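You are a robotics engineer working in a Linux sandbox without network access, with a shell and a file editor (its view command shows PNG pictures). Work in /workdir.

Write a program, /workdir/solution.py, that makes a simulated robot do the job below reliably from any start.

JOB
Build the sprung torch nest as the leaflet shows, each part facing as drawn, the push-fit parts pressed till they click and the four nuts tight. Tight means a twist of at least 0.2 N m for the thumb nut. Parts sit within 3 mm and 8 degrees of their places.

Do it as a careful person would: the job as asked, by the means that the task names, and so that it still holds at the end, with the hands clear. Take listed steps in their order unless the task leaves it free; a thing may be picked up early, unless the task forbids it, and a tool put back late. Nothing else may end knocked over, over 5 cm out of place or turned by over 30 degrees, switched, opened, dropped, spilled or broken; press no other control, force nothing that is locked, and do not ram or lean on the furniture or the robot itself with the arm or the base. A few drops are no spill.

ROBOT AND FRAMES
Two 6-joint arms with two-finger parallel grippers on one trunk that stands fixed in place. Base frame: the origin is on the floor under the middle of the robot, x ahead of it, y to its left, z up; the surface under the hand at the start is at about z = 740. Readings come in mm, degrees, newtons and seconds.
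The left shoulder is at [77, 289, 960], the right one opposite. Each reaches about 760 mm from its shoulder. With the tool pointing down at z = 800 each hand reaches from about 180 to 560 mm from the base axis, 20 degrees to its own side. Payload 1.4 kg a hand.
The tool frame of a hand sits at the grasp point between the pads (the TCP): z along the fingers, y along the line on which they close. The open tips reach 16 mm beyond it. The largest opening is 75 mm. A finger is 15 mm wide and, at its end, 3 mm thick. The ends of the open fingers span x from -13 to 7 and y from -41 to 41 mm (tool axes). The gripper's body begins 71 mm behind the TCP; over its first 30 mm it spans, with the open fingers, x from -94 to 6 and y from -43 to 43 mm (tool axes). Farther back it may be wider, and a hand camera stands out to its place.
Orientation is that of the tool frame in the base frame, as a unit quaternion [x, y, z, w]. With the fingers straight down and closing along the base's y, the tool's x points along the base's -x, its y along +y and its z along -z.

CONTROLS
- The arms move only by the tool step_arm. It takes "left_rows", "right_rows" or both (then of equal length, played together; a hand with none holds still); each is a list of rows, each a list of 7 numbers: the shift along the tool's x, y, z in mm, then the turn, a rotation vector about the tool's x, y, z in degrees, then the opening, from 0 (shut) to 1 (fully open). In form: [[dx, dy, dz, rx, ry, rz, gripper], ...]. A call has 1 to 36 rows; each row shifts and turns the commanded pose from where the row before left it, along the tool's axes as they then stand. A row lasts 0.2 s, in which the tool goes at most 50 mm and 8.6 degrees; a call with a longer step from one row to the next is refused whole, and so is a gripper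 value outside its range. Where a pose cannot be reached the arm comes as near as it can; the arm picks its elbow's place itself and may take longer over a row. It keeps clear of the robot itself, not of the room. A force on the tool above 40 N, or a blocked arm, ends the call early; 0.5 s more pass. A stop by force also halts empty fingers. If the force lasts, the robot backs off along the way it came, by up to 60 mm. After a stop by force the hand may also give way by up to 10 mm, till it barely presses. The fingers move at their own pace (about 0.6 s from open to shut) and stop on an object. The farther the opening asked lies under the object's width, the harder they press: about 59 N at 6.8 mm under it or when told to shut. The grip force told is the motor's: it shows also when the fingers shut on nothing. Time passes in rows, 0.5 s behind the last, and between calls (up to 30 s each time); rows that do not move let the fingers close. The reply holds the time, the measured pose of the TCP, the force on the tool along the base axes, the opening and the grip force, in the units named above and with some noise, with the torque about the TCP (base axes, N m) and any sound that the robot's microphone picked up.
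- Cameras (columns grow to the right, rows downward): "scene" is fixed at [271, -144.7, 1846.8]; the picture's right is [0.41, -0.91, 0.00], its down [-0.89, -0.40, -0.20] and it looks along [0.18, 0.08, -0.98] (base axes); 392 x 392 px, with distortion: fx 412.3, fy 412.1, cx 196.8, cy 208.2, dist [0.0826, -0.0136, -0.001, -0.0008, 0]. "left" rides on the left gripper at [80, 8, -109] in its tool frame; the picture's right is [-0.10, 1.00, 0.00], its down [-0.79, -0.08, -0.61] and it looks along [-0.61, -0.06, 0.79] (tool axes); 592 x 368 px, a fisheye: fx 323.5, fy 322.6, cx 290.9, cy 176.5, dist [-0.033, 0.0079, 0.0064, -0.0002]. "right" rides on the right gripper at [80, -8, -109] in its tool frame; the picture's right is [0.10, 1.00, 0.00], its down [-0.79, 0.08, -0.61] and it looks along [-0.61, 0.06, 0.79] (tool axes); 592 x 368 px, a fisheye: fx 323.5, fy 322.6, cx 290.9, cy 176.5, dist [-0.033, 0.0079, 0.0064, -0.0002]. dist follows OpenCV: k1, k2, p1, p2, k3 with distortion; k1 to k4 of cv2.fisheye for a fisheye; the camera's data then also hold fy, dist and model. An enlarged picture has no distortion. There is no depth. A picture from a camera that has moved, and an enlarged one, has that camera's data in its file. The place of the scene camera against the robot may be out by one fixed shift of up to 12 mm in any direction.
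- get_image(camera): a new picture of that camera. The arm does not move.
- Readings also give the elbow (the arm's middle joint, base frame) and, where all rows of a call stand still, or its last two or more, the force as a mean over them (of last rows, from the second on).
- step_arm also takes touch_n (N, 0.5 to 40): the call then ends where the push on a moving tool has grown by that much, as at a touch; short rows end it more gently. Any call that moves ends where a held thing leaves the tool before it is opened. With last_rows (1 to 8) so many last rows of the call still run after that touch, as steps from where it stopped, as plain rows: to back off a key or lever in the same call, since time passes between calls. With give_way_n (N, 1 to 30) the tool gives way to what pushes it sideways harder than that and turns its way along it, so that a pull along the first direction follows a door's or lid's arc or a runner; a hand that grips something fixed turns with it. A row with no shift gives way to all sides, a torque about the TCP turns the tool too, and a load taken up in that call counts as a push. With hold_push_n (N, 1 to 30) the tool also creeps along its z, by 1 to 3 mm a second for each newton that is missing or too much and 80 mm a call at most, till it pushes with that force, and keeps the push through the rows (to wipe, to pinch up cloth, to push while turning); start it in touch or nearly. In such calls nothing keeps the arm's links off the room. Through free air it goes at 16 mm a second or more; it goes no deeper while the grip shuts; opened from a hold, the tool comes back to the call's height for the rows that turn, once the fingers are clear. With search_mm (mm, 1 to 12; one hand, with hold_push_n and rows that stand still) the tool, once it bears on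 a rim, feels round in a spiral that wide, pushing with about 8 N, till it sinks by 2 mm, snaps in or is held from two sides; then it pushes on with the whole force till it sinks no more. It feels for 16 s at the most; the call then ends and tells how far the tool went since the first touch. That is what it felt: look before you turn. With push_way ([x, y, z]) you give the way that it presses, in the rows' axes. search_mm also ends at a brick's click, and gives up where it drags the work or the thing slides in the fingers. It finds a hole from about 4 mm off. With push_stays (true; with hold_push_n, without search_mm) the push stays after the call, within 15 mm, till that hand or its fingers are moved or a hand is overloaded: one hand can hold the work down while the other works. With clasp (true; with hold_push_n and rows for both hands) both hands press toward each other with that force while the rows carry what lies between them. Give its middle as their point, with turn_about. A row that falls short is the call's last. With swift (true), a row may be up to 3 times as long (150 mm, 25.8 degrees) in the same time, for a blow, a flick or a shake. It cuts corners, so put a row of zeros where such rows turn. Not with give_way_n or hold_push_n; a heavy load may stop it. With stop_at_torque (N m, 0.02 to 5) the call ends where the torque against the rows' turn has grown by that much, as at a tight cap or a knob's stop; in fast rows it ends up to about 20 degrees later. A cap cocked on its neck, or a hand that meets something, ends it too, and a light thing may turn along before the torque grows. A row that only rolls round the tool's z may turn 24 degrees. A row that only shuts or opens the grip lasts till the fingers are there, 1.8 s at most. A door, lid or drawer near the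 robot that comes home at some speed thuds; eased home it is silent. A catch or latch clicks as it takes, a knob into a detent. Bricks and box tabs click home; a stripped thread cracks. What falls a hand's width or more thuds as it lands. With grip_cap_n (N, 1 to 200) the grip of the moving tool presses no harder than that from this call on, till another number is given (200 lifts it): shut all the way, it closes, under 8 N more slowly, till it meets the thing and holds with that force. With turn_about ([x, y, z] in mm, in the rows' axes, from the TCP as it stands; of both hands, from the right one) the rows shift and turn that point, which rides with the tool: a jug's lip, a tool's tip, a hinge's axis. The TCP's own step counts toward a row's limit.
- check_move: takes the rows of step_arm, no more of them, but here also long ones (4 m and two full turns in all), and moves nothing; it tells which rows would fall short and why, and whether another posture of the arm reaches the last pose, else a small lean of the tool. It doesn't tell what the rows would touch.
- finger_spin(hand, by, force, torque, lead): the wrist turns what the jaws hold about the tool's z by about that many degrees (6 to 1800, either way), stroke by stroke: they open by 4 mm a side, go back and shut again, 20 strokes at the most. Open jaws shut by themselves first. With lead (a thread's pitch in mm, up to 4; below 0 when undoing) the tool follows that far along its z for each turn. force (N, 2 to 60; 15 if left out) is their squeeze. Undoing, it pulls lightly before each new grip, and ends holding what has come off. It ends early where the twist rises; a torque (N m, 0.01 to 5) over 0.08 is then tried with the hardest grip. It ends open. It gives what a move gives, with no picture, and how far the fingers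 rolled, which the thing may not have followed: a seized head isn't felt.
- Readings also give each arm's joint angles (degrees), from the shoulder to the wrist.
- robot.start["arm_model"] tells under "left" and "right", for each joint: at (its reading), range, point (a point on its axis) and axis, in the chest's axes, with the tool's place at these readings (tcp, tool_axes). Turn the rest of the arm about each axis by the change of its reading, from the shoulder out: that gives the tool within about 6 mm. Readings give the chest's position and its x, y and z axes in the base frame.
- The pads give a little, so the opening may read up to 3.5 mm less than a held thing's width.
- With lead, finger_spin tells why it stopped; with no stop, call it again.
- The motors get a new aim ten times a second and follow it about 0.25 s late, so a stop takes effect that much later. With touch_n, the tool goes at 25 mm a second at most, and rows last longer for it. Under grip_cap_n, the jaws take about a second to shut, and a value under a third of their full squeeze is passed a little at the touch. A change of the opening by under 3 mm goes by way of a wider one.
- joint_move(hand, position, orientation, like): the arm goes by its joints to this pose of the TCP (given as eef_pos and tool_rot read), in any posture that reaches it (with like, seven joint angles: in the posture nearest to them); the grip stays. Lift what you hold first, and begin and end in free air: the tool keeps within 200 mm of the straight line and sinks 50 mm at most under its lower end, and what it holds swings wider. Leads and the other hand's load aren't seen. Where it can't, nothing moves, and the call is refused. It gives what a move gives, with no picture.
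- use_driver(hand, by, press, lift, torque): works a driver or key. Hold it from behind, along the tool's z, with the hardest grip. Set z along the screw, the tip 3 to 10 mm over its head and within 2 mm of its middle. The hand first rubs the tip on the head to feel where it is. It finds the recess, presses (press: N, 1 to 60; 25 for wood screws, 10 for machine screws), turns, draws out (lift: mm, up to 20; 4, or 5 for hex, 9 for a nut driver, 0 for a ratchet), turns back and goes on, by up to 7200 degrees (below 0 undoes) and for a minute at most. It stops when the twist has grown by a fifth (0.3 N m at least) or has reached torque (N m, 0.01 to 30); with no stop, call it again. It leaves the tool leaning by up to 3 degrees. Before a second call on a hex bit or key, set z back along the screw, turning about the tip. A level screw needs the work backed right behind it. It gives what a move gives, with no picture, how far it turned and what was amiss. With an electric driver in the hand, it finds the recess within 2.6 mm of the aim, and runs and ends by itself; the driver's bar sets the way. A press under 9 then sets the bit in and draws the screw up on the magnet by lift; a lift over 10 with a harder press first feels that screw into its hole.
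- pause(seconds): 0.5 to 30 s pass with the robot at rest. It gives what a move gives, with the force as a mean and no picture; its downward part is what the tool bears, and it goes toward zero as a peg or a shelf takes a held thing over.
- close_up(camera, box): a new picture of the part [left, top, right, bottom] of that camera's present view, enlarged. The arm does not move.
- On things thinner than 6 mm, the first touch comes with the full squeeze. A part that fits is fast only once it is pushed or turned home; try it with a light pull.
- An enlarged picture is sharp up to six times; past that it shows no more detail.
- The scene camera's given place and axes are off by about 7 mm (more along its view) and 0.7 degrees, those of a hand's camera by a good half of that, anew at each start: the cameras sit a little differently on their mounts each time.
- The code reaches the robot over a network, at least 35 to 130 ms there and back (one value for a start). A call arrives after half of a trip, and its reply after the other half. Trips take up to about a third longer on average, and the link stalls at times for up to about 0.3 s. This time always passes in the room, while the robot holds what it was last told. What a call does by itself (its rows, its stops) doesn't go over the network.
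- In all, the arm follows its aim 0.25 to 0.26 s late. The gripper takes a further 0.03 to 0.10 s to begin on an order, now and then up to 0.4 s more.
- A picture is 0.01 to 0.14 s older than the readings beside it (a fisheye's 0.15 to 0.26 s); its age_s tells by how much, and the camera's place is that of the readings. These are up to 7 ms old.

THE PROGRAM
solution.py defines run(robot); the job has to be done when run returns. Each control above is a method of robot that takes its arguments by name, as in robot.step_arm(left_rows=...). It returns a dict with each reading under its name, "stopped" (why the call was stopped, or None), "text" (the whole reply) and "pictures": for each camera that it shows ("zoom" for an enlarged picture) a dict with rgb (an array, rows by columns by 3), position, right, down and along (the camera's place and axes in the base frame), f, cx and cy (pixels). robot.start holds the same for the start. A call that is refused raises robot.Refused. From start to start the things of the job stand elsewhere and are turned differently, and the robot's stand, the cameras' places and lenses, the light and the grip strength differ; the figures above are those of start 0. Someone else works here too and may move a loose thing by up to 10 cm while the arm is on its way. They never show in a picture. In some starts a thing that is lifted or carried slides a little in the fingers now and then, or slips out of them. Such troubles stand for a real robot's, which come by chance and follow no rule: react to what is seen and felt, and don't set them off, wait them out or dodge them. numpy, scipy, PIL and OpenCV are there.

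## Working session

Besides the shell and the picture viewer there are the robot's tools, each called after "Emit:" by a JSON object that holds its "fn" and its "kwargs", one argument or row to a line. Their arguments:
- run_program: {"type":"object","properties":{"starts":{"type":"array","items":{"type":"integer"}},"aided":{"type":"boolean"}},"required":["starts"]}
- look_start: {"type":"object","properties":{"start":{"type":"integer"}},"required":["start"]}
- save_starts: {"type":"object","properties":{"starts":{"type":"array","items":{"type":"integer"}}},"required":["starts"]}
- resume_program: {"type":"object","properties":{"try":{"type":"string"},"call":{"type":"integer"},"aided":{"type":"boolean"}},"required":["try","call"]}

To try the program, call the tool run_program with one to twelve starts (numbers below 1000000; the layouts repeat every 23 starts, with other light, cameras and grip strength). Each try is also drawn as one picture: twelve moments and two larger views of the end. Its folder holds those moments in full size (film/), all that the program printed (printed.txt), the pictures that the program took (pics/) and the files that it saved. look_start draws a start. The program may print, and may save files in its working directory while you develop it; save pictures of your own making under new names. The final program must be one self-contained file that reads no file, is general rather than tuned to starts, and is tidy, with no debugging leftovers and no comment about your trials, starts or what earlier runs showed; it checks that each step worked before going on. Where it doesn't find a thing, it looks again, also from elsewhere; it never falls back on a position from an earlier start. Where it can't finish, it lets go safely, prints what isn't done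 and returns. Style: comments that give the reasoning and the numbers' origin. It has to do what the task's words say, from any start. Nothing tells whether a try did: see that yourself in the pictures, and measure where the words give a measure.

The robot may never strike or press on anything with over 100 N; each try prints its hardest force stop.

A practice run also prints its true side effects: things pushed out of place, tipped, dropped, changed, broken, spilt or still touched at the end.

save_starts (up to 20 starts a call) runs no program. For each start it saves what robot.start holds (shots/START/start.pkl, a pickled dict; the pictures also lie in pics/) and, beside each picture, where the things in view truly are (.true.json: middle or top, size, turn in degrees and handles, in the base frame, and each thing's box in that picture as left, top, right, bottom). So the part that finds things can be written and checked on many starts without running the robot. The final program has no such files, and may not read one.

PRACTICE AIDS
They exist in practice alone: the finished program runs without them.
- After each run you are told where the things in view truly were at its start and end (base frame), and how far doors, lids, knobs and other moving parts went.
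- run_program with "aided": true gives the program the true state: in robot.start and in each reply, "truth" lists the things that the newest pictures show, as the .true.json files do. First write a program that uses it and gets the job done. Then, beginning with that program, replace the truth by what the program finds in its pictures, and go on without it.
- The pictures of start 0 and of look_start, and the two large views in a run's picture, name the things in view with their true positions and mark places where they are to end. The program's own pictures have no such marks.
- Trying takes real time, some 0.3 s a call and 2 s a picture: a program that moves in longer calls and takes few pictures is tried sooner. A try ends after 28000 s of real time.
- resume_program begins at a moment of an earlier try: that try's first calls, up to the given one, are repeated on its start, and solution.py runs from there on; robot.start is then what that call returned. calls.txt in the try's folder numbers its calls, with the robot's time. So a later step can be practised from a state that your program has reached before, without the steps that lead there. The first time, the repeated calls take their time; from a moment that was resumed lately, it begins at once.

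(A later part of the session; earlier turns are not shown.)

```bash
cd /workdir; ls; ls src dev runs; wc -l src/*.py; cat src/10_geom.py src/20_shape.py src/25_parts.py
```

```text
dev
pics
runs
shots
solution.py
src
start0
v
dev:
__pycache__
bel1.pkl
cal1.pkl
cal1.py
cal2.pkl
cal2.py
cal3.py
cal4.py
core.py
dim1.py
dim2.py
dim3.py
dim4.py
dim5.py
dim6.py
dims.py
fing.py
j1.py
j2.py
lib0.py
mont.py
plot.py
s1.py
s2.py
s3.py
s4.py
s5.py

runs:
002_start0
003_start1
004_start1
005_start10
005_start4
005_start5
005_start7
006_start1
007_start1
007_start5
008_start1
009_start1
010_start1
010_start5
011_start1
011_start5
012_start1
013_start1
013_start5
014_start1
014_start5
015_start0
015_start10
015_start2
015_start3
015_start4
015_start7
015_start9

src:
10_geom.py
20_shape.py
25_parts.py
30_view.py
40_kin.py
50_arm.py
   78 src/10_geom.py
  116 src/20_shape.py
   19 src/25_parts.py
  150 src/30_view.py
  154 src/40_kin.py
  107 src/50_arm.py
  624 total
import itertools
import math

import cv2
import numpy as np
from scipy.spatial import ConvexHull
from scipy.spatial.transform import Rotation

cv2.setNumThreads(1)

TABLE = 740.0                       # height of the bench, from the task
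UP = np.array([0.0, 0.0, 1.0])


# ---------------------------------------------------------------- poses (4 x 4, mm)

def turn(v):
    """Rotation matrix of a rotation vector in radians."""
    return cv2.Rodrigues(np.asarray(v, float))[0]


def unturn(R):
    """Rotation vector in radians of a rotation matrix."""
    return Rotation.from_matrix(R[:3, :3]).as_rotvec()


def pose(p=(0, 0, 0), R=None, yaw=0.0):
    T = np.eye(4)
    T[:3, :3] = turn(UP * math.radians(yaw)) if R is None else R
    T[:3, 3] = p
    return T


def inv(T):
    return pose(-T[:3, :3].T @ T[:3, 3], T[:3, :3].T)


def apply(T, P):
    return np.asarray(P, float) @ T[:3, :3].T + T[:3, 3]


def nudge(x):
    """Pose of six numbers: a shift, then a rotation vector."""
    return pose(x[:3], turn(x[3:]))


def six(T):
    return np.r_[T[:3, 3], unturn(T)]


def shifted(T, d):
    return pose(T[:3, 3] + d, T[:3, :3])


def yaw_of(T):
    return math.degrees(math.atan2(T[1, 0], T[0, 0]))


def lean_of(T):
    return math.degrees(math.acos(np.clip(T[2, 2], -1, 1)))


def wrap(a, period=360.0):
    return (a + period / 2) % period - period / 2


def unit(v):
    return v / np.maximum(np.linalg.norm(v, axis=-1, keepdims=True), 1e-9)


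def norm(v):
    return float(np.linalg.norm(v))


def attitude(heading, tilt):
    """Tool axes with the closing line level: the camera looks toward heading, and the
    fingers swing from straight down by tilt toward that heading (degrees)."""
    return turn(UP * math.radians(heading)) @ turn([0, -math.radians(tilt), 0]) @ np.diag([-1.0, 1, -1])
# ---------------------------------------------------------------- shapes

class Shape:
    """A rigid thing as convex solids, which hide and obstruct, and the edges that a picture shows.
    An edge's tone says whether its inner side is brighter (1), darker (-1) or either (0)."""
    STEP = 0.4                      # mm between edge points, one pixel of a hand camera at the fingers

    def __init__(self):
        self.solids, self.sides, self.corners = [], [], np.zeros((0, 3))
        self.edges = np.zeros((0, 11))          # point, direction, inward, tone, weight

    def hull(self, points):
        points = np.array(points, float)
        self.solids.append(np.unique(np.round(ConvexHull(points).equations, 5), axis=0))
        self.corners = np.vstack([self.corners, points])
        return self

    def block(self, x0, x1, y0, y1, z0, z1):
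        return self.hull(list(itertools.product((x0, x1), (y0, y1), (z0, z1))))

    def drum(self, r, z0, z1, x=0.0, y=0.0, weight=1.0):
        a = np.arange(16) * math.pi / 8
        if weight:
            self.sides.append((x, y, r, z0, z1, weight))
        return self.hull([(x + r * c, y + r * s, z) for c, s in zip(np.cos(a), np.sin(a)) for z in (z0, z1)])

    def _add(self, P, D, N, tone, weight):
        rest = np.tile([tone, weight], (len(P), 1))
        self.edges = np.vstack([self.edges, np.c_[P, np.broadcast_to(D, P.shape), np.broadcast_to(N, P.shape), rest]])
        return self

    def line(self, a, b, inward=(0, 0, 0), tone=0, weight=1.0, trim=1.0):
        a, b = np.array(a, float), np.array(b, float)
        s = np.arange(trim, norm(b - a) - trim, self.STEP)[:, None]
        return self._add(a + s * unit(b - a), unit(b - a), inward, tone, weight)

    def loop(self, xy, z, tone=0, weight=1.0, trim=1.0, inward=None):
        """A level outline through corners given anticlockwise."""
        for a, b in zip(xy, xy[1:] + xy[:1]):
            self.line((*a, z), (*b, z), inward or unit(np.array([a[1] - b[1], b[0] - a[0], 0.0])), tone, weight, trim)
        return self

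    def circle(self, r, z, x=0.0, y=0.0, tone=0, weight=1.0):
        a = np.linspace(0, 2 * math.pi, int(2 * math.pi * r / self.STEP), endpoint=False)
        out = np.c_[np.cos(a), np.sin(a), 0 * a]
        return self._add([x, y, z] + r * out, np.cross(UP, out), -out, tone, weight)

    def roller(self, r, x, z, y0, y1, weight=1.0):
        """A drum that lies along y, with the rims of both its ends."""
        a = np.linspace(0, 2 * math.pi, 64, endpoint=False)
        out = np.c_[np.cos(a), 0 * a, np.sin(a)]
        for y in (y0, y1):
            self._add([x, y, z] + r * out, np.cross([0, 1, 0], out), -out, 0, weight)
        return self.hull(np.vstack([[x, y, z] + r * out[::4] for y in (y0, y1)]))

    def casing(self, hx, hy, top):
        """A box with all its edges; they are rounded, so they show 0.2 mm inside its corners."""
        self.block(-hx, hx, -hy, hy, 0, top).loop(rect(hx - 0.2, hy - 0.2), top - 0.2, trim=2)
        for x, y in rect(hx - 0.2, hy - 0.2):
            self.line((x, y, 0), (x, y, top), trim=2)
        return self.loop(rect(hx, hy), 0.3, trim=2, weight=0.7)

    def outline(self, eye):
        """All edges as seen from eye: the fixed ones and the flanks of the drums."""
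        rows = [self.edges]
        for x, y, r, z0, z1, weight in self.sides:
            d = math.hypot(eye[0] - x, eye[1] - y)
            if d > 1.2 * r:
                z = np.arange(z0 + 0.8, z1 - 0.8, self.STEP)
                for side in (-1, 1):
                    a = math.atan2(eye[1] - y, eye[0] - x) + side * math.acos(r / d)
                    c, s = math.cos(a), math.sin(a)
                    flank = np.tile([x + r * c, y + r * s, 0, 0, 0, 1, -c, -s, 0, 0, weight], (len(z), 1))
                    flank[:, 2] = z
                    rows.append(flank)
        return np.vstack(rows)

    def hides(self, eye, P, grow=-0.25):
        """Which points lie behind this shape, made larger by grow, as seen from eye."""
        out = np.zeros(len(P), bool)
        for planes in self.solids:
            start = planes[:, :3] @ eye + planes[:, 3] - grow
            rate = (P - eye) @ planes[:, :3].T
            t = -start / np.where(np.abs(rate) < 1e-9, 1e-9, rate)
            enter = np.where(rate < 0, t, 0).max(1)
            leave = np.where(rate >= 0, t, 1).min(1)
            out |= enter < np.minimum(leave, 1)
        return out

    def gap(self, P):
        """Distance of each point from the shape; a little too small beside corners."""
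        return np.min([(P @ s[:, :3].T + s[:, 3]).max(-1) for s in self.solids], axis=0)


def rect(hx, hy, x=0.0, y=0.0):
    return [(x - hx, y - hy), (x + hx, y - hy), (x + hx, y + hy), (x - hx, y + hy)]


def gripper_shape(width):
    """The hand in the tool frame, as the hand cameras show it. A finger has a straight edge at
    x = 7 and a sloping back, and thickens from 2.5 mm at its tip to 24 mm at its root."""
    g = Shape()
    for s in (-1, 1):
        def at(x, thick, z):
            return x, s * (width / 2 + thick), z

        def level(z, back, thick):
            return [at(x, t, z) for x in (7, back) for t in (0, thick)]
        g.hull(level(16, -6.5, 2.5) + level(-12, -29.5, 7.3))
        g.hull(level(-12, -29.5, 7.3) + level(-48, -60, 22.2) + level(-64, -92, 24))
        g.line(at(7, 2.5, 15), at(7, 7.3, -12), (0, -s, 0), -1).line(at(7, 7.3, -12), at(7, 22.2, -48), (0, -s, 0), -1)
        g.line(at(-7, 0, 15), at(-48.6, 1.9, -35), (1, 0, 0), -1)
        g.line(at(7, 0.5, 16), at(-6, 0, 16), (0, 0, -1), -1, 3, trim=0.5)
        g.line(at(7, 1.2, -5), at(7, 4.2, -55), weight=0.3)
    half = max(46, width / 2 + 24)
    return g.block(-94, 7, -half, half, -100, -58)
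# ---------------------------------------------------------------- the kit

# Sizes in mm, measured on enlarged pictures of the parts. A part's frame lies in the middle of its
# underside, with the nest's axes: x to the right as seen from the front label, y to the back.
DECK, POST_TOP, PIN_TOP, POCKET_TOP = 16.0, 77.6, 28.0, 23.2
POSTS, PINS = rect(86, 34), [(-52, 0), (52, 0)]
SPRING_LENGTH, PLATE_THICKNESS = 30.0, 8.0


def base_shape():
    s = Shape().block(-110, 110, -52, 52, 0, DECK).loop(rect(110, 52), DECK, trim=3)
    s.loop(rect(110, 52), 0.5, tone=-1, inward=(0, 0, 1), trim=3, weight=0.5)
    for x, y in rect(110, 52):
        s.line((x, y, 0), (x, y, DECK), trim=2, weight=0.5)
    for x, y in POSTS:
        s.drum(3.95, DECK, POST_TOP - 2.5, x, y).circle(2.9, POST_TOP, x, y, weight=3)
    for x, y in PINS:
        s.drum(3, DECK, PIN_TOP - 1.5, x, y, weight=0.5).circle(1.6, PIN_TOP, x, y)
    return s.block(-17.6, 17.6, -10.5, 10.5, DECK, POCKET_TOP).loop(rect(17.6, 10.5), POCKET_TOP, tone=1, weight=2)
```

```bash
cd /workdir; cat src/30_view.py src/40_kin.py
```

```text
# ---------------------------------------------------------------- pictures and pose fitting

class View:
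    """One picture with its lens. Points are in the camera's frame: x right, y down, z along."""

    def __init__(self, pic):
        self.focal = np.array([pic["f"], pic.get("fy", pic["f"])])
        self.centre = np.array([pic["cx"], pic["cy"]])
        self.model, self.dist = pic.get("model"), pic.get("dist")
        self.given = pose(pic["position"], Rotation.from_matrix(np.c_[pic["right"], pic["down"], pic["along"]]).as_matrix())
        self.rgb = cv2.GaussianBlur(pic["rgb"].astype(np.float32), (0, 0), 0.7)
        self.size = np.array(self.rgb.shape[1::-1])
        # Brightness and two colour differences. Colour counts for more, as shadows leave it alone.
        mix = np.array([[0.3, 0.5, 0.2], [1.2, -1.2, 0], [0, -1.2, 1.2]], np.float32)
        self.tint = cv2.transform(self.rgb, mix)

    def pixel(self, Y):
        if self.model == "fisheye":
            r = np.maximum(np.hypot(Y[..., 0], Y[..., 1]), 1e-9)
            a = np.arctan2(r, Y[..., 2])
            xy = Y[..., :2] * (a * np.polyval([*self.dist[::-1], 1], a * a) / r)[..., None]
        else:
            xy = Y[..., :2] / np.maximum(Y[..., 2:], 1e-3)
            if self.dist is not None:
                k1, k2, p1, p2, k3 = self.dist
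                x, y, r2 = xy[..., 0], xy[..., 1], (xy ** 2).sum(-1)
                s = np.polyval([k3, k2, k1, 1], np.minimum(r2, 2))
                xy = np.stack([x * s + 2 * p1 * x * y + p2 * (r2 + 2 * x * x),
                               y * s + p1 * (r2 + 2 * y * y) + 2 * p2 * x * y], -1)
        return xy * self.focal + self.centre

    def ray(self, u):
        """Unit rays of pixels: the lens law undone by iteration."""
        want = (np.asarray(u, float) - self.centre) / self.focal
        xy = want.copy()
        for _ in range(8):
            if self.model == "fisheye":
                a = np.linalg.norm(xy, axis=-1, keepdims=True)
                Y = np.concatenate([xy * np.sinc(a / math.pi), np.cos(a)], -1)
            else:
                Y = np.concatenate([xy, np.ones_like(xy[..., :1])], -1)
            xy = xy + want - (self.pixel(Y) - self.centre) / self.focal
        return unit(Y)

    def inside(self, u, margin=2):
        return ((u >= margin) & (u <= self.size - 1 - margin)).all(-1)

    @staticmethod
    def sample(image, u):
        flat = u.reshape(-1, 2).astype(np.float32)
        rows = np.vstack([flat, np.zeros((-len(flat) % 512, 2), np.float32)]).reshape(-1, 512, 2)
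        out = cv2.remap(image, rows, None, cv2.INTER_LINEAR, borderMode=cv2.BORDER_REPLICATE)
        return out.reshape(-1, *image.shape[2:])[:len(flat)].reshape(*u.shape[:-1], *image.shape[2:])

    def trace(self, shape, T, cover=(), most=500):
        """The visible edge points of a shape at pose T: points, pixels, inward normals, tones, weights.
        cover lists the (shape, pose) of things that may stand in front; they get 1.5 mm of margin."""
        eye = inv(T)[:3, 3]
        E = shape.outline(eye)
        Y = apply(T, E[:, :3])
        keep = (Y[:, 2] > 20) & self.inside(self.pixel(Y), 3)
        E = E[keep][::max(1, keep.sum() // (2 * most))]
        E = E[~shape.hides(eye, E[:, :3])]
        for other, To in cover:
            E = E[~other.hides(inv(To)[:3, 3], apply(inv(To) @ T, E[:, :3]), 1.5)]
        u = self.pixel(apply(T, E[:, :3]))
        along = self.pixel(apply(T, E[:, :3] + 0.1 * E[:, 3:6])) - u
        n = unit(along)[:, ::-1] * [1, -1]
        n *= np.where(((self.pixel(apply(T, E[:, :3] + 0.1 * E[:, 6:9])) - u) * n).sum(1) < 0, -1, 1)[:, None]
        # An edge seen end on crowds its points together: they count by the length that shows.
        length = np.linalg.norm(along, axis=1)
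        weight = E[:, 10] * np.minimum(1, length / max(np.median(length), 1e-9)) if len(E) else length
        return E[:, :3], u, n, E[:, 9], weight

    def contrast(self, u, n, tone, steps):
        """Strength of an edge at each of these steps along each normal, in grey levels a pixel."""
        at = u[:, None] + steps[:, None] * n[:, None]
        slope = (self.sample(self.tint, at + 0.75 * n[:, None]) - self.sample(self.tint, at - 0.75 * n[:, None])) / 1.5
        return np.linalg.norm(slope, axis=-1) * (slope[..., 0] * tone[:, None] >= 0)


class Fit:
    """A fitted pose in the camera's frame, the share of the edges that were found where it puts
    them, and the information matrix of a nudge in the shape's own frame."""

    def __init__(self, T, share=0.0, info=None):
        self.T, self.share, self.info = T, share, np.zeros((6, 6)) if info is None else info


def refine(views, shape, T, slack, cover=(), reach=4.0, prior=None):
    """Moves a shape till its edges lie on those of the pictures, all from one camera place.
    slack: expected error of the prior pose, three mm and three degrees in the shape's frame.
    reach: how far from the edges T may be, in pixels of the bare camera."""
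    prior = T if prior is None else prior
    hold = np.diag(1 / np.r_[slack[:3], np.radians(slack[3:])] ** 2)
    fit = Fit(T)
    for far in [reach * k for k in (1, 0.7, 0.45, 0.3, 0.2) if reach * k > 1] + [1.0, 0.7, 0.7]:
        rows = []
        for view in views:
            P, u, n, tone, weight = view.trace(shape, T, cover)
            if len(P) < 8:
                continue
            zoom = view.focal[0] / views[0].bare
            span = max(2.0, far * zoom)
            steps = np.arange(-span - 0.5, span + 0.6, 0.5)
            g = view.contrast(u, n, tone, steps)
            # The strongest peak wins, with a leaning to near ones; a parabola gives its exact place.
            peak = (g[:, 1:-1] >= g[:, :-2]) & (g[:, 1:-1] > g[:, 2:])
            vote = np.sqrt(g[:, 1:-1]) * peak * np.exp(-0.7 * (steps[1:-1] / span) ** 2)
            k, i = vote.argmax(1) + 1, np.arange(len(g))
            lo, mid, hi = g[i, k - 1], g[i, k], g[i, k + 1]
            s = steps[k] + 0.25 * (lo - hi) / np.minimum(lo - 2 * mid + hi, -1e-6)
            seen = np.clip((mid - 1.5) / 4, 0, 1) * (vote.max(1) > 0)      # grain reaches about 1.5
            Y = apply(T, P)
            pull = np.stack([((view.pixel(Y + 0.01 * T[:3, a]) - u) * n).sum(1) / 0.01 for a in range(3)], 1)
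            # Points of one picture err together, so a whole picture counts as some 40 of them.
            sigma = 0.25 + 0.09 * zoom
            rows.append((np.c_[pull, np.cross(P, pull)] / sigma, s * (seen > 0) / sigma, seen, weight,
                         weight * min(1, 40 / weight.sum()), np.full(len(s), max(1.2, 0.3 * span / sigma))))
        if not rows:
            return Fit(T)
        A, r, seen, weight, count, scale = (np.concatenate(c) for c in zip(*rows))
        off, x = six(inv(prior) @ T), np.zeros(6)
        for _ in range(4):
            w = count * seen / (1 + ((r - A @ x) / scale) ** 2) ** 2
            info = A.T @ (A * w[:, None])
            x = np.linalg.solve(info + hold, A.T @ (w * r) - hold @ off)
        T = T @ nudge(x)
        fit = Fit(T, float((weight * np.minimum(1, 2 * seen) * (np.abs(r - A @ x) < 2.2)).sum() / weight.sum()), info)
    return fit


def slide(view, shape, T, span, cover=(), best=1):
    """Finds a shape up to span pixels from where T puts it: its outline is slid over the picture.
    Gives the best few poses, each T swung about the camera."""
    _, u, n, tone, weight = view.trace(shape, T, cover, 150)
    if len(u) < 8:
        return [T]
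    step = max(1.0, span / 28)
    soft = cv2.GaussianBlur(view.tint, (0, 0), 0.6 * step)
    grid = np.arange(-span, span + 0.1, step)
    d = np.stack(np.meshgrid(grid, grid), -1)
    at = u + d[:, :, None]
    slope = view.sample(soft, at + step * n) - view.sample(soft, at - step * n)
    g = np.linalg.norm(slope, axis=-1) * (slope[..., 0] * tone >= 0)
    score = ((g / (g + 15)) * view.inside(at) * weight).sum(-1).astype(np.float32)
    tops = np.argwhere(score >= cv2.dilate(score, np.ones((5, 5))))
    tops = sorted(tops, key=lambda k: -score[tuple(k)])[:best]
    mid = view.ray(u.mean(0))
    return [pose(R=turn(np.cross(mid, view.ray(u.mean(0) + d[tuple(k)])))) @ T for k in tops]
# ---------------------------------------------------------------- arm geometry

def spin(axis, a):
    """Rotation matrices about one coordinate axis for an array of angles."""
    i, j = (axis + 1) % 3, (axis + 2) % 3
    R = np.zeros(np.shape(a) + (3, 3))
    R[..., axis, axis] = 1
    R[..., i, i] = R[..., j, j] = np.cos(a)
    R[..., j, i] = np.sin(a)
    R[..., i, j] = -R[..., j, i]
    return R


class Links:
    """An arm in closed form, with its lengths taken from the robot's own arm model. The joints are
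    swivel, shoulder, elbow (0 when straight), wrist pitch, wrist yaw and roll, in radians."""
    # The stated ranges (the bent forearm moves two of them by 14 degrees) less 4 degrees for friction.
    # The swivel stays over the bench; the elbow is neither straight nor folded against the trunk.
    LOW = np.radians([-75, -60, 10, -70, -84, -114])
    HIGH = np.radians([75, 110, 135, 98, 84, 114])

    def __init__(self, model, chest):
        P = np.array(model["point"])[[0, 1, 3, 4, 5, 6]] + chest
        A = unit(np.array(model["axis"])[[0, 1, 3, 4, 5, 6]])
        self.foot = np.r_[P[0, :2], P[1, 2]]
        wrist = P[5] + A[5] * ((P[4] - P[5]) @ A[5])        # where the last two axes cross

        def across(v):
            return norm(v - A[1] * (v @ A[1]))
        self.lengths = np.array([across(P[1] - self.foot), across(P[2] - P[1]), across(P[3] - P[2]), across(wrist - P[3])])
        self.tcp = np.array(model["tool_axes"]) @ (np.array(model["tcp"]) + chest - wrist)

    def chain(self, q):
        """The tool's pose and its Jacobian (mm and radians a radian, base axes)."""
        swivel = spin(2, q[0])
        slopes = np.r_[math.pi / 2, np.cumsum(q[1:4])]
        P = self.foot + np.cumsum(self.lengths[:, None] * np.c_[np.sin(slopes), np.zeros(4), np.cos(slopes)], 0) @ swivel.T
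        pitched = swivel @ spin(1, slopes[3])
        R = pitched @ spin(0, q[4]) @ spin(2, q[5])
        p = P[3] + R @ self.tcp
        axes = np.array([UP, *[swivel[:, 1]] * 3, pitched[:, 0], R[:, 2]])
        return pose(p, R), np.vstack([np.cross(axes, p - np.array([self.foot, *P, P[3]])).T, axes.T])

    def solve(self, T):
        """Joints for an array of poses; out of reach, the elbow comes out negative."""
        W = T[..., :3, 3] - T[..., :3, :3] @ self.tcp - self.foot
        swivel = np.arctan2(W[..., 1], W[..., 0])
        Q = spin(2, -swivel) @ T[..., :3, :3]
        slope = np.arctan2(Q[..., 0, 2], Q[..., 2, 2]) % (2 * math.pi)
        l0, l1, l2, l3 = self.lengths
        r, z = np.hypot(W[..., 0], W[..., 1]) - l0 - l3 * np.sin(slope), W[..., 2] - l3 * np.cos(slope)
        bend = (r * r + z * z - l1 * l1 - l2 * l2) / (2 * l1 * l2)
        elbow = np.arccos(np.clip(bend, -1, 1))
        shoulder = np.arctan2(r, z) - np.arctan2(l2 * np.sin(elbow), l1 + l2 * np.cos(elbow))
        return np.stack([swivel, shoulder, np.where(bend > 1, 1 - bend, elbow), slope - shoulder - elbow,
                         -np.arcsin(np.clip(Q[..., 1, 2], -1, 1)), np.arctan2(Q[..., 1, 0], Q[..., 1, 1])], -1)

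    @classmethod
    def room(cls, q):
        """Degrees left to the nearest joint limit."""
        return np.degrees(np.minimum(q - cls.LOW, cls.HIGH - q).min(-1))


class Belief:
    """A Kalman filter for where the hands truly are. Each arm has 24 unknowns: joint offsets, sag
    of the three pitch joints, a shift of the whole arm, the camera's seat, and a remainder that
    holds only near the present posture. The last three unknowns are the nest base's place."""
    OFFSET, SAG, SHIFT, SEAT, REST = slice(0, 6), slice(6, 9), slice(9, 12), slice(12, 18), slice(18, 24)
    SPREAD = np.r_[np.radians([0.5, 0.7, 0.7, 3, 2, 2, 0.5, 0.5, 0.5]), [12] * 3,
                   [5] * 3, np.radians([0.3] * 3), [0.8] * 3, np.radians([0.12] * 3)]
    LOOSE = np.array([60.0, 60.0, 0.3])        # how little is known of a base that is newly found

    def __init__(self):
        self.x = np.zeros(51)
        self.P = np.diag(np.r_[self.SPREAD, self.SPREAD, self.LOOSE] ** 2)

    def base(self, x=None):
        x = self.x if x is None else x
        return pose((x[48], x[49], TABLE), yaw=math.degrees(x[50]))

    def put_base(self, B, spread):
        self.x[48:] = B[0, 3], B[1, 3], math.radians(yaw_of(B))
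        self.P[48:], self.P[:, 48:] = 0, 0
        self.P[48:, 48:] = np.diag(np.square(spread))

    def fade(self, arm, angle):
        """The remainder is forgotten as the joints travel; 0.6 rad is about a hand's width of travel."""
        i = np.arange(18, 24) + arm.first
        keep = math.exp(-angle / 0.6)
        self.x[i] *= keep
        self.P[i] *= keep
        self.P[:, i] *= keep
        self.P[i, i] += (1 - keep ** 2) * self.SPREAD[self.REST] ** 2

    def learn(self, predict, fit, gate=40.0):
        """Takes in a fit whose pose predict(x) should give. False if it is too unlikely."""
        x = self.x.copy()
        noise = np.linalg.inv(fit.info + np.eye(6) * 1e-4) + np.diag([0.1] * 3 + [5e-4] * 3) ** 2
        for _ in range(3):
            r = six(inv(fit.T) @ predict(x))
            H = np.stack([(six(inv(fit.T) @ predict(x + 1e-5 * e)) - r) / 1e-5 for e in np.eye(51)], 1)
            miss = -r - H @ (self.x - x)
            S = H @ self.P @ H.T + noise
            K = np.linalg.solve(S, H @ self.P).T
            x = self.x + K @ miss
            if np.abs(r[:3]).max() < 3:
                break
        self.surprise = float(miss @ np.linalg.solve(S, miss))
        if self.surprise > gate:
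            return False
        self.x, self.P = x, self.P - K @ S @ K.T
        return True


class Limb:
    """An arm's geometry with the errors that the belief holds for it."""

    def __init__(self, side, start, belief):
        self.side, self.belief, self.first = side, belief, 0 if side == "left" else 24
        self.links = Links(start["arm_model"][side], np.array(start["chest position"]))
        self.seat = inv(self.read_pose(start)) @ View(start["pictures"][side]).given
        self.q = self.links.solve(self.read_pose(start))

    def read_pose(self, reply):
        return pose(reply[self.side + "_eef_pos"], Rotation.from_quat(reply[self.side + "_tool_rot"]).as_matrix())

    def errors(self, x=None):
        return (self.belief.x if x is None else x)[self.first:self.first + 24]

    @staticmethod
    def slant(q, e):
        """Joint errors at q: the offsets, and sag by how level the link behind each joint lies."""
        d = np.broadcast_to(e[Belief.OFFSET], q.shape).copy()
        d[..., 1:4] += e[Belief.SAG] * np.sin(np.cumsum(q[..., 1:4], -1))
        return d

    def tool(self, q=None, x=None):
        """The tool's true pose at these joint readings."""
        q, e = self.q if q is None else q, self.errors(x)
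        return shifted(self.links.chain(q + self.slant(q, e))[0], e[Belief.SHIFT]) @ nudge(e[Belief.REST])

    def mount(self, x=None):
        return self.seat @ nudge(self.errors(x)[Belief.SEAT])

    def camera(self, x=None):
        return self.tool(x=x) @ self.mount(x)

    def joints(self, T):
        """The joint readings that put the tool truly at T (an array of poses)."""
        e = self.errors()
        T = T @ inv(nudge(e[Belief.REST]))
        T[..., :3, 3] -= e[Belief.SHIFT]
        q = self.links.solve(T)
        return q - self.slant(q - self.slant(q, e), e)
```

```bash
cd /workdir; cat src/50_arm.py; cat dev/core.py dev/dim1.py dev/cal4.py; cat solution.py
```

```text
# ---------------------------------------------------------------- driving a soft arm

class Trouble(Exception):
    """A step did not work out; the message says what was seen or felt."""


class Slipped(Trouble):
    """The held part has left the fingers."""


def blend(A, B, s):
    """The pose at the share s of the straight way from A to B."""
    return pose(A[:3, 3] + s * (B[:3, 3] - A[:3, 3]), A[:3, :3] @ turn(s * unturn(inv(A) @ B)))


class Arm(Limb):
    """Each joint is a spring behind dry friction: it trails its command by a fixed angle in the
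    way that it last moved, and bends under load. The commands make up for both."""
    DRAG = np.radians([0.25, 0.8, 0.5, 0.35, 0.3, 0.25])    # command less reading in slow free moves
    LEAST = np.radians([0.025, 0.03, 0.04, 0.06, 0.08, 0.15])   # turns that shift the tool by 0.25 mm
    JITTER = np.r_[[0.55] * 3, np.radians([0.1] * 3)]        # scatter of where a call ends
    STIFF = np.array([80e3, 80e3, 80e3, 10e3, 10e3, 10e3])  # N mm a radian, from pressing on the bench
    FULL = 75.0                                             # the largest opening

    def __init__(self, robot, side, belief):
        super().__init__(side, robot.start, belief)
        self.robot, self.reply = robot, robot.start
        self.aim, self.way = self.q.copy(), np.zeros(6)
        self.trail = np.r_[np.zeros(6), self.DRAG]          # each joint's bias and drag, as learnt so far
        self.doubt = np.diag(np.r_[np.radians([0.15] * 6), 0.3 * self.DRAG] ** 2)
        self.opening = self.width = min(self.FULL, robot.start[side + "_gripper_width"])
        self.bend = np.zeros(6)                             # the part of the command that bears a load
        self.sounds = []

    def take(self, reply):
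        q = self.links.solve(self.read_pose(reply))
        self.belief.fade(self, norm(q - self.q))
        self.reply, self.q, self.width = reply, q, reply[self.side + "_gripper_width"]

    def send(self, aims, openings, **options):
        """Plays joint commands, one a row; a step beyond a row's 50 mm or 8.6 degrees is split."""
        rows, ends = [], []
        A = self.links.chain(self.aim)[0]
        for aim, opening in zip(aims, openings):
            start, step = ends[-1] if ends else self.aim, six(inv(A) @ self.links.chain(aim)[0])
            parts = math.ceil(max(norm(step[:3]) / 46, math.degrees(norm(step[3:])) / 8, 1e-9))
            for k in range(1, parts + 1):
                ends.append(start + (aim - start) * k / parts)
                B = self.links.chain(ends[-1])[0]
                step, A = six(inv(A) @ B), B
                rows.append([*step[:3].tolist(), *np.degrees(step[3:]).tolist(), float(opening) / self.FULL])
        for i in range(0, len(rows), 36):
            reply = self.robot.step_arm(**{self.side + "_rows": rows[i:i + 36]}, **options)
            self.aim, self.opening = ends[i:i + 36][-1], rows[i:i + 36][-1][6] * self.FULL
            self.take(reply)
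            if reply["stopped"]:
                self.aim, self.bend = self.q.copy(), np.zeros(6)
                raise Trouble(reply["stopped"])
            if "out of reach" in reply["text"]:
                # The command stays where the arm got to, which only the reading tells.
                self.aim, self.bend = self.q + self.trail[:6] + self.way * self.trail[6:], np.zeros(6)
                raise Trouble(f"the {self.side} arm fell short")

    def commands(self, path, force=(0, 0, 0), torque=(0, 0, 0), start=None):
        """Commands that lead the joints along a path, while the tool comes to exert a force and torque."""
        aims, last, aim = [], (self.q if start is None else start).copy(), self.aim - self.bend
        bend = self.links.chain(path[-1])[1].T @ np.r_[force, torque] / self.STIFF
        for k, q in enumerate(path, 1):
            goes = np.abs(q - last) > self.LEAST
            self.way = np.where(goes, np.sign(q - last), self.way)
            aim = np.where(goes, q + self.trail[:6] + self.way * self.trail[6:], aim)
            last = np.where(goes, q, last)
            aims.append(aim + self.bend + (bend - self.bend) * k / len(path))
        self.bend = bend
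        return aims

    def follow(self, path, opening=None, wait=0, free=True, **load):
        """Moves through joint readings, one a row. In free air the joints' trailing is learnt anew."""
        before = self.q
        aims = self.commands(path, **load)
        aims += aims[-1:] * wait
        self.send(aims, [self.opening if opening is None else opening] * len(aims))
        if free:
            self.learn_trail(before, np.vstack([before, path])[-5:][0])

    def learn_trail(self, before, recent):
        """A Kalman step from the joints that were sliding when the move ended."""
        self.doubt[:6, :6] += np.diag((0.2 * self.DRAG) ** 2) * min(1, 0.1 + norm(self.q - before))
        slid = (self.q - recent) * self.way > 3 * self.LEAST
        H = np.c_[np.eye(6), np.diag(self.way)][slid]
        spread = np.linalg.pinv(self.links.chain(self.q)[1])[slid] * self.JITTER
        noise = spread @ spread.T + np.diag((0.15 * self.DRAG[slid]) ** 2)
        gain = self.doubt @ H.T @ np.linalg.inv(H @ self.doubt @ H.T + noise)
        self.trail += gain @ ((self.aim - self.bend - self.q)[slid] - H @ self.trail)
        self.doubt -= gain @ H @ self.doubt

    def line(self, goal, pace, start=None):
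        """Joints along the straight way of the tool to goal, pace mm a row."""
        start = self.tool() if start is None else start
        step = six(inv(start) @ goal)
        n = math.ceil(max(norm(step[:3]), 300 * norm(step[3:]), 1e-9) / pace)
        return self.joints(np.array([blend(start, goal, k / n) for k in range(1, n + 1)]))

    def miss(self, goal):
        """How far the tool is from goal, with half a finger's length of leverage on its turn."""
        step = six(inv(self.tool()) @ goal)
        return norm(step[:3]) + 30 * norm(step[3:])
import glob,os,pickle,sys
_d=os.path.dirname(os.path.abspath(__file__))
for _f in sorted(glob.glob(_d+'/../src/*.py')):
    exec(compile(open(_f).read(),_f,'exec'))
from mont import mont
np.set_printoptions(precision=2,suppress=True,linewidth=170)
def draw(view,items,scale=1,crop=None,flip=True):
    im=np.clip(view.rgb[:,:,::-1],0,255).astype(np.uint8).copy()
    if scale!=1: im=cv2.resize(im,None,fx=scale,fy=scale,interpolation=cv2.INTER_CUBIC)
    for it in items:
        sh,T=it[:2]; cover=it[2] if len(it)>2 else ()
        _,u,n,_,_=view.trace(sh,T,cover,300)
        for x,y in np.round((u+.5)*scale-.5).astype(int): im[y,x]=(255,0,255)
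    return im[::-1,::-1].copy() if flip else im
from core import *
from dims import dimfit
d=pickle.load(open('../runs/008_start1/data.pkl','rb')); st=d['start']
bel=Belief(); arms={h:Limb(h,st,bel) for h in('left','right')}
bel.x,bel.P=pickle.load(open('bel1.pkl','rb'))
for a in arms.values(): bel.fade(a,9)
def shot(i):
    p=d['pics'][i]; a=arms[p['cam']]; r=p['read']; a.q=a.links.solve(a.read_pose(r))
    v=View(p); v.bare=323.5
    return v,a.camera(),[(gripper_shape(r[a.side+'_gripper_width']),inv(a.mount()))]
def ground(i,u,z=740):
    """u in the flipped picture"""
    v,C,_=shot(i); r=C[:3,:3]@v.ray(v.size-1-np.array(u,float)); return C[:3,3]+r*(z-C[2,3])/r[2]
def nut(D):
    s=Shape().drum(13,D['z0'],D['H']-.3).drum(D['rc'],0,D['z0'],weight=.3)
    return s.circle(D['rt'],D['H']).circle(13,D['z0'],weight=.5).circle(D['rb'],D['H'],weight=2)
def bush(D):
    s=Shape().drum(11,D['z0'],D['H']-.5).drum(D['rc'],0,D['z0'],weight=.5)
    return s.circle(D['rt'],D['H']-.3).circle(11,D['z0']).circle(D['rb'],D['H'],weight=1)
def buffer(D):
    return Shape().drum(9,.6,D['H']-1.2).circle(D['rt'],D['H'],weight=.7).circle(9,D['z0']).circle(D['rb'],D['H'],weight=2)
def spring(D):
    return Shape().drum(9.5,0,D['H'],weight=.3).circle(D['rt'],D['H']).circle(9.5,D['z0']).circle(D['rb'],D['H'],weight=2)
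def ring(D):
    s=Shape(); a=np.arange(17)*math.pi/8
    for p,q in zip(a,a[1:]): s.hull([(r*math.cos(t),r*math.sin(t),z) for r in(D['ri']+.6,D['ro']) for t in(p,q) for z in(0,D['H'])])
    s.sides.append((0,0,D['ro'],0,D['H'],1))
    return s.circle(D['ro'],D['H']).circle(D['ro'],0).circle(D['rt'],D['H']).circle(D['ri'],0)
def tube(D):
    s=Shape(); a=np.arange(17)*math.pi/8
    for p,q in zip(a,a[1:]): s.hull([(r*math.cos(t),r*math.sin(t),z) for r in(D['ri']+.6,D['ro']) for t in(p,q) for z in(0,D['H'])])
    s.sides.append((0,0,D['ro'],0,D['H'],.5))
    return s.circle(D['ro'],D['H']).circle(D['ro'],0).circle(D['ri'],D['H'])
def box(s,hx,hy,z0,H,b=0):
    s.block(-hx,hx,-hy,hy,0,H).loop(rect(hx-b,hy-b),H-b,trim=2).loop(rect(hx,hy),z0,trim=2)
    for x,y in rect(hx-b,hy-b): s.line((x,y,0),(x,y,H),trim=2)
    return s
def side_drum(s,r,x,z,y0,y1,ends):
    a=np.linspace(0,2*math.pi,16,endpoint=False); s.hull([(x+r*math.cos(t),y,z+r*math.sin(t)) for t in a for y in(y0,y1)])
    a=np.linspace(0,2*math.pi,60,endpoint=False); out=np.c_[np.cos(a),0*a,np.sin(a)]
    for y in ends: s._add([x,y,z]+r*out,np.cross([0,1,0],out),-out,0,1)
    return s
def sensor(D):
    s=box(Shape(),D['hx'],D['hy'],.3,D['H'],.2)
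    side_drum(s,D['rc'],0,D['zc'],-D['yc'],-D['hy'],[-D['yc'],-D['hy']])
    return s.circle(D['rd'],D['H']+.3,D['xd'],D['yd'])
def switch(D):
    s=box(Shape(),D['hx'],D['hy'],.3,D['H'],.2)
    side_drum(s,D['rr'],D['xr'],D['zr'],-D['yr'],D['yr'],[-D['yr'],D['yr']])
    return s.block(-14,9,-D['yl'],D['yl'],D['zl']-1,D['zl']).loop(rect(11.5,D['yl'],-2.5),D['zl'])
def plate(D):
    s=Shape(); t=D['t']; wx,wy=D['wx'],D['wy']
    s.block(-100,-wx,-48,48,0,t).block(wx,100,-48,48,0,t).block(-wx,wx,-wy,wy,0,t)
    xy=[(-100,-48),(-wx,-48),(-wx,-wy),(wx,-wy),(wx,-48),(100,-48),(100,48),(wx,48),(wx,wy),(-wx,wy),(-wx,48),(-100,48)]
    s.loop(xy,t,trim=3,weight=.5).loop(xy,0.3,trim=3,weight=.5)
    for x,y in rect(D['px'],D['py']): s.circle(D['rh'],t,x,y)
    s.drum(D['r1'],t,D['h1']-1,-D['x1'],0).circle(D['r1']-.5,D['h1']-.5,-D['x1'],0,tone=1)
    s.drum(D['r2'],t,D['h2']-1,D['x2'],0).circle(D['r2']-.5,D['h2']-.5,D['x2'],0,tone=1)
    return s.block(-D['fx'],D['fx'],-D['fy'],D['fy'],t,D['fh']).loop(rect(D['fx'],D['fy']),D['fh'],tone=1,weight=2)
def go(name,make,D,free,idx,W,span=60,yawslack=.01,reach=6):
    obs=[]; sl=[3,3,.7,.3,.3,yawslack]
    for i in idx:
        v,C,cover=shot(i); T0=inv(C)@W; sh=make(D)
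        f=max([refine([v],sh,T,[6,6,.7,.3,.3,yawslack],cover,reach,T0) for T in slide(v,sh,T0,span,cover,3)],key=lambda f:f.share)
        obs.append([[v],f.T,cover,sl,inv(C)@pose([*(C@f.T)[:2,3],740],yaw=yaw_of(C@f.T))])
    print(name,end=' '); D=dimfit(make,D,free,obs,5,1.5)
    for i,o in zip(idx,obs): W=shot(i)[1]@o[1]; print('   ',W[:3,3],'%.1f %.1f'%(yaw_of(W),lean_of(W)))
    return [draw(o[0][0],[(make(D),o[1],o[2])]) for o in obs]
if __name__=='__main__':
    ims=[]
    ims+=go('nut',nut,dict(z0=4.53,H=15.03,rc=8.03,rt=12.33,rb=4.13),['z0','rc','rt','rb'],[1,3],pose([459,-259,740]))
    ims+=go('bush',bush,dict(z0=7.03,H=15.53,rc=6.03,rt=10.73,rb=4.33),['z0','rc','rt','rb','H'],[5,7],pose([447,-319,740]))
    ims+=go('buffer',buffer,dict(z0=.83,H=25.03,rt=7.83,rb=3.13),['z0','rt','rb'],[33,35],pose([448,123,740]))
    ims+=go('spring',spring,dict(z0=.33,H=30.03,rt=9.43,rb=4.73),['z0','rt','rb'],[37,39],pose([379,61,740]))
    ims+=go('switch',switch,dict(hx=14.03,hy=7.03,H=18.03,rr=3.03,xr=11.03,zr=26.03,yr=3.03,yl=2.53,zl=22.53),['hx','hy','H','rr','xr','zr','yr','yl','zl'],[29,31],pose([457,220,740],yaw=74),yawslack=3)
    ims+=go('plate',plate,dict(t=8.03,wx=21.03,wy=27.53,px=86.03,py=34.03,rh=6.23,r1=16.53,h1=21.03,x1=52.03,r2=22.03,h2=17.03,x2=52.03,fx=16.53,fy=23.03,fh=14.03),'t wx wy px py rh r1 h1 x1 r2 h2 x2 fx fy fh'.split(),[41,43],pose([659,138,740],yaw=-91),20,3)
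    mont(ims,'../v/a.png',4,.65)
    print(ground(9,np.array([178,461])/.8),ground(9,np.array([3,330])/.8),ground(9,np.array([280,355])/.8))
    print(ground(19,np.array([1113-948,937-474])/.8),ground(15,np.array([143,950-474])/.8))
from core import *
from dims import dimfit
def calib(run,verbose=False):
    d=pickle.load(open(f'../runs/{run}/data.pkl','rb')); st=d['start']; bel=Belief(); arms={h:Limb(h,st,bel) for h in('left','right')}
    t=[t for t in st['truth'] if t['name']=='nest base'][0]; bel.put_base(pose([*t['centre'][:2],740],yaw=t['yaw']),[.4,.4,.005])
    sh=base_shape()
    for h,a in arms.items():
        v=View(st['pictures'][h]); v.bare=323.5; g=gripper_shape(st[h+'_gripper_width']); T0=inv(a.mount())
        f=max([refine([v],g,T,[5,5,5,.3,.3,.3],(),8,T0) for T in slide(v,g,T0,35,(),4)],key=lambda f:f.share)
        bel.learn(lambda x:inv(a.mount(x)),f)
    E=[]
    for p in d['pics']:
        a=arms[p['cam']]; r=p['read']; q=a.links.solve(a.read_pose(r)); bel.fade(a,norm(q-a.q)); a.q=q
        v=View(p); v.bare=323.5; cover=[(gripper_shape(r[a.side+'_gripper_width']),inv(a.mount()))]
        T0=inv(a.camera())@bel.base()
        f=max([refine([v],sh,T,[30,30,30,8,8,8],cover,10) for T in slide(v,sh,T0,45,cover,2)],key=lambda f:f.share)
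        e=six(inv(T0)@f.T); ok=bel.learn(lambda x:inv(a.camera(x))@bel.base(x),f)
        E.append(np.r_[e[:3],np.degrees(e[3:]),bel.surprise])
    E=np.array(E); print(run,'surprise',E[:,6].round(0)); print(' late err rms',np.sqrt((E[8:26]**2).mean(0)))
    for a in arms.values(): e=a.errors(); print(' ',np.degrees(e[:9]).round(1),e[9:15].round(1))
    return bel,arms,st
if __name__=='__main__':
    calib('007_start5'); bel,arms,st=calib('007_start1'); pickle.dump((bel.x,bel.P),open('bel1.pkl','wb'))
import sys; sys.path.insert(0,'/workdir/dev')
from core import *
POSES={'right':[((320,-200,980),10,-12),((450,-260,970),-10,-5),((400,-250,930),50,5),((380,-50,950),-25,-6),((380,-130,930),5,22)],
       'left':[((320,130,980),-20,-12),((440,220,970),0,-6),((480,110,930),-65,0),((370,0,930),-20,20)]}
PARK={'left':pose([290,310,1020],attitude(0,0)),'right':pose([290,-250,1020],attitude(0,0))}
def run(robot):
    sys.stdout=open('out.txt','w',buffering=1); bel=Belief(); arms={h:Arm(robot,h,bel) for h in('left','right')}; pics=[]
    arms['right'].follow(arms['right'].line(PARK['right'],35))
    for h in('left','right'):
        a=arms[h]
        for p,hd,t in POSES[h]:
            G=pose(p,attitude(hd,t)); a.follow(a.line(G,35),wait=2); r=robot.get_image(camera=h)
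            print(h,p,np.degrees(a.q).round(),'reach' in a.reply['text'])
            pics.append((h,a.q.copy(),a.width,r['pictures'][h],r.get('truth')))
        a.follow(a.line(PARK[h],35))
    r=robot.get_image(camera='scene')
    pickle.dump(dict(start=robot.start,pics=pics,scene=r),open('data.pkl','wb'))
```

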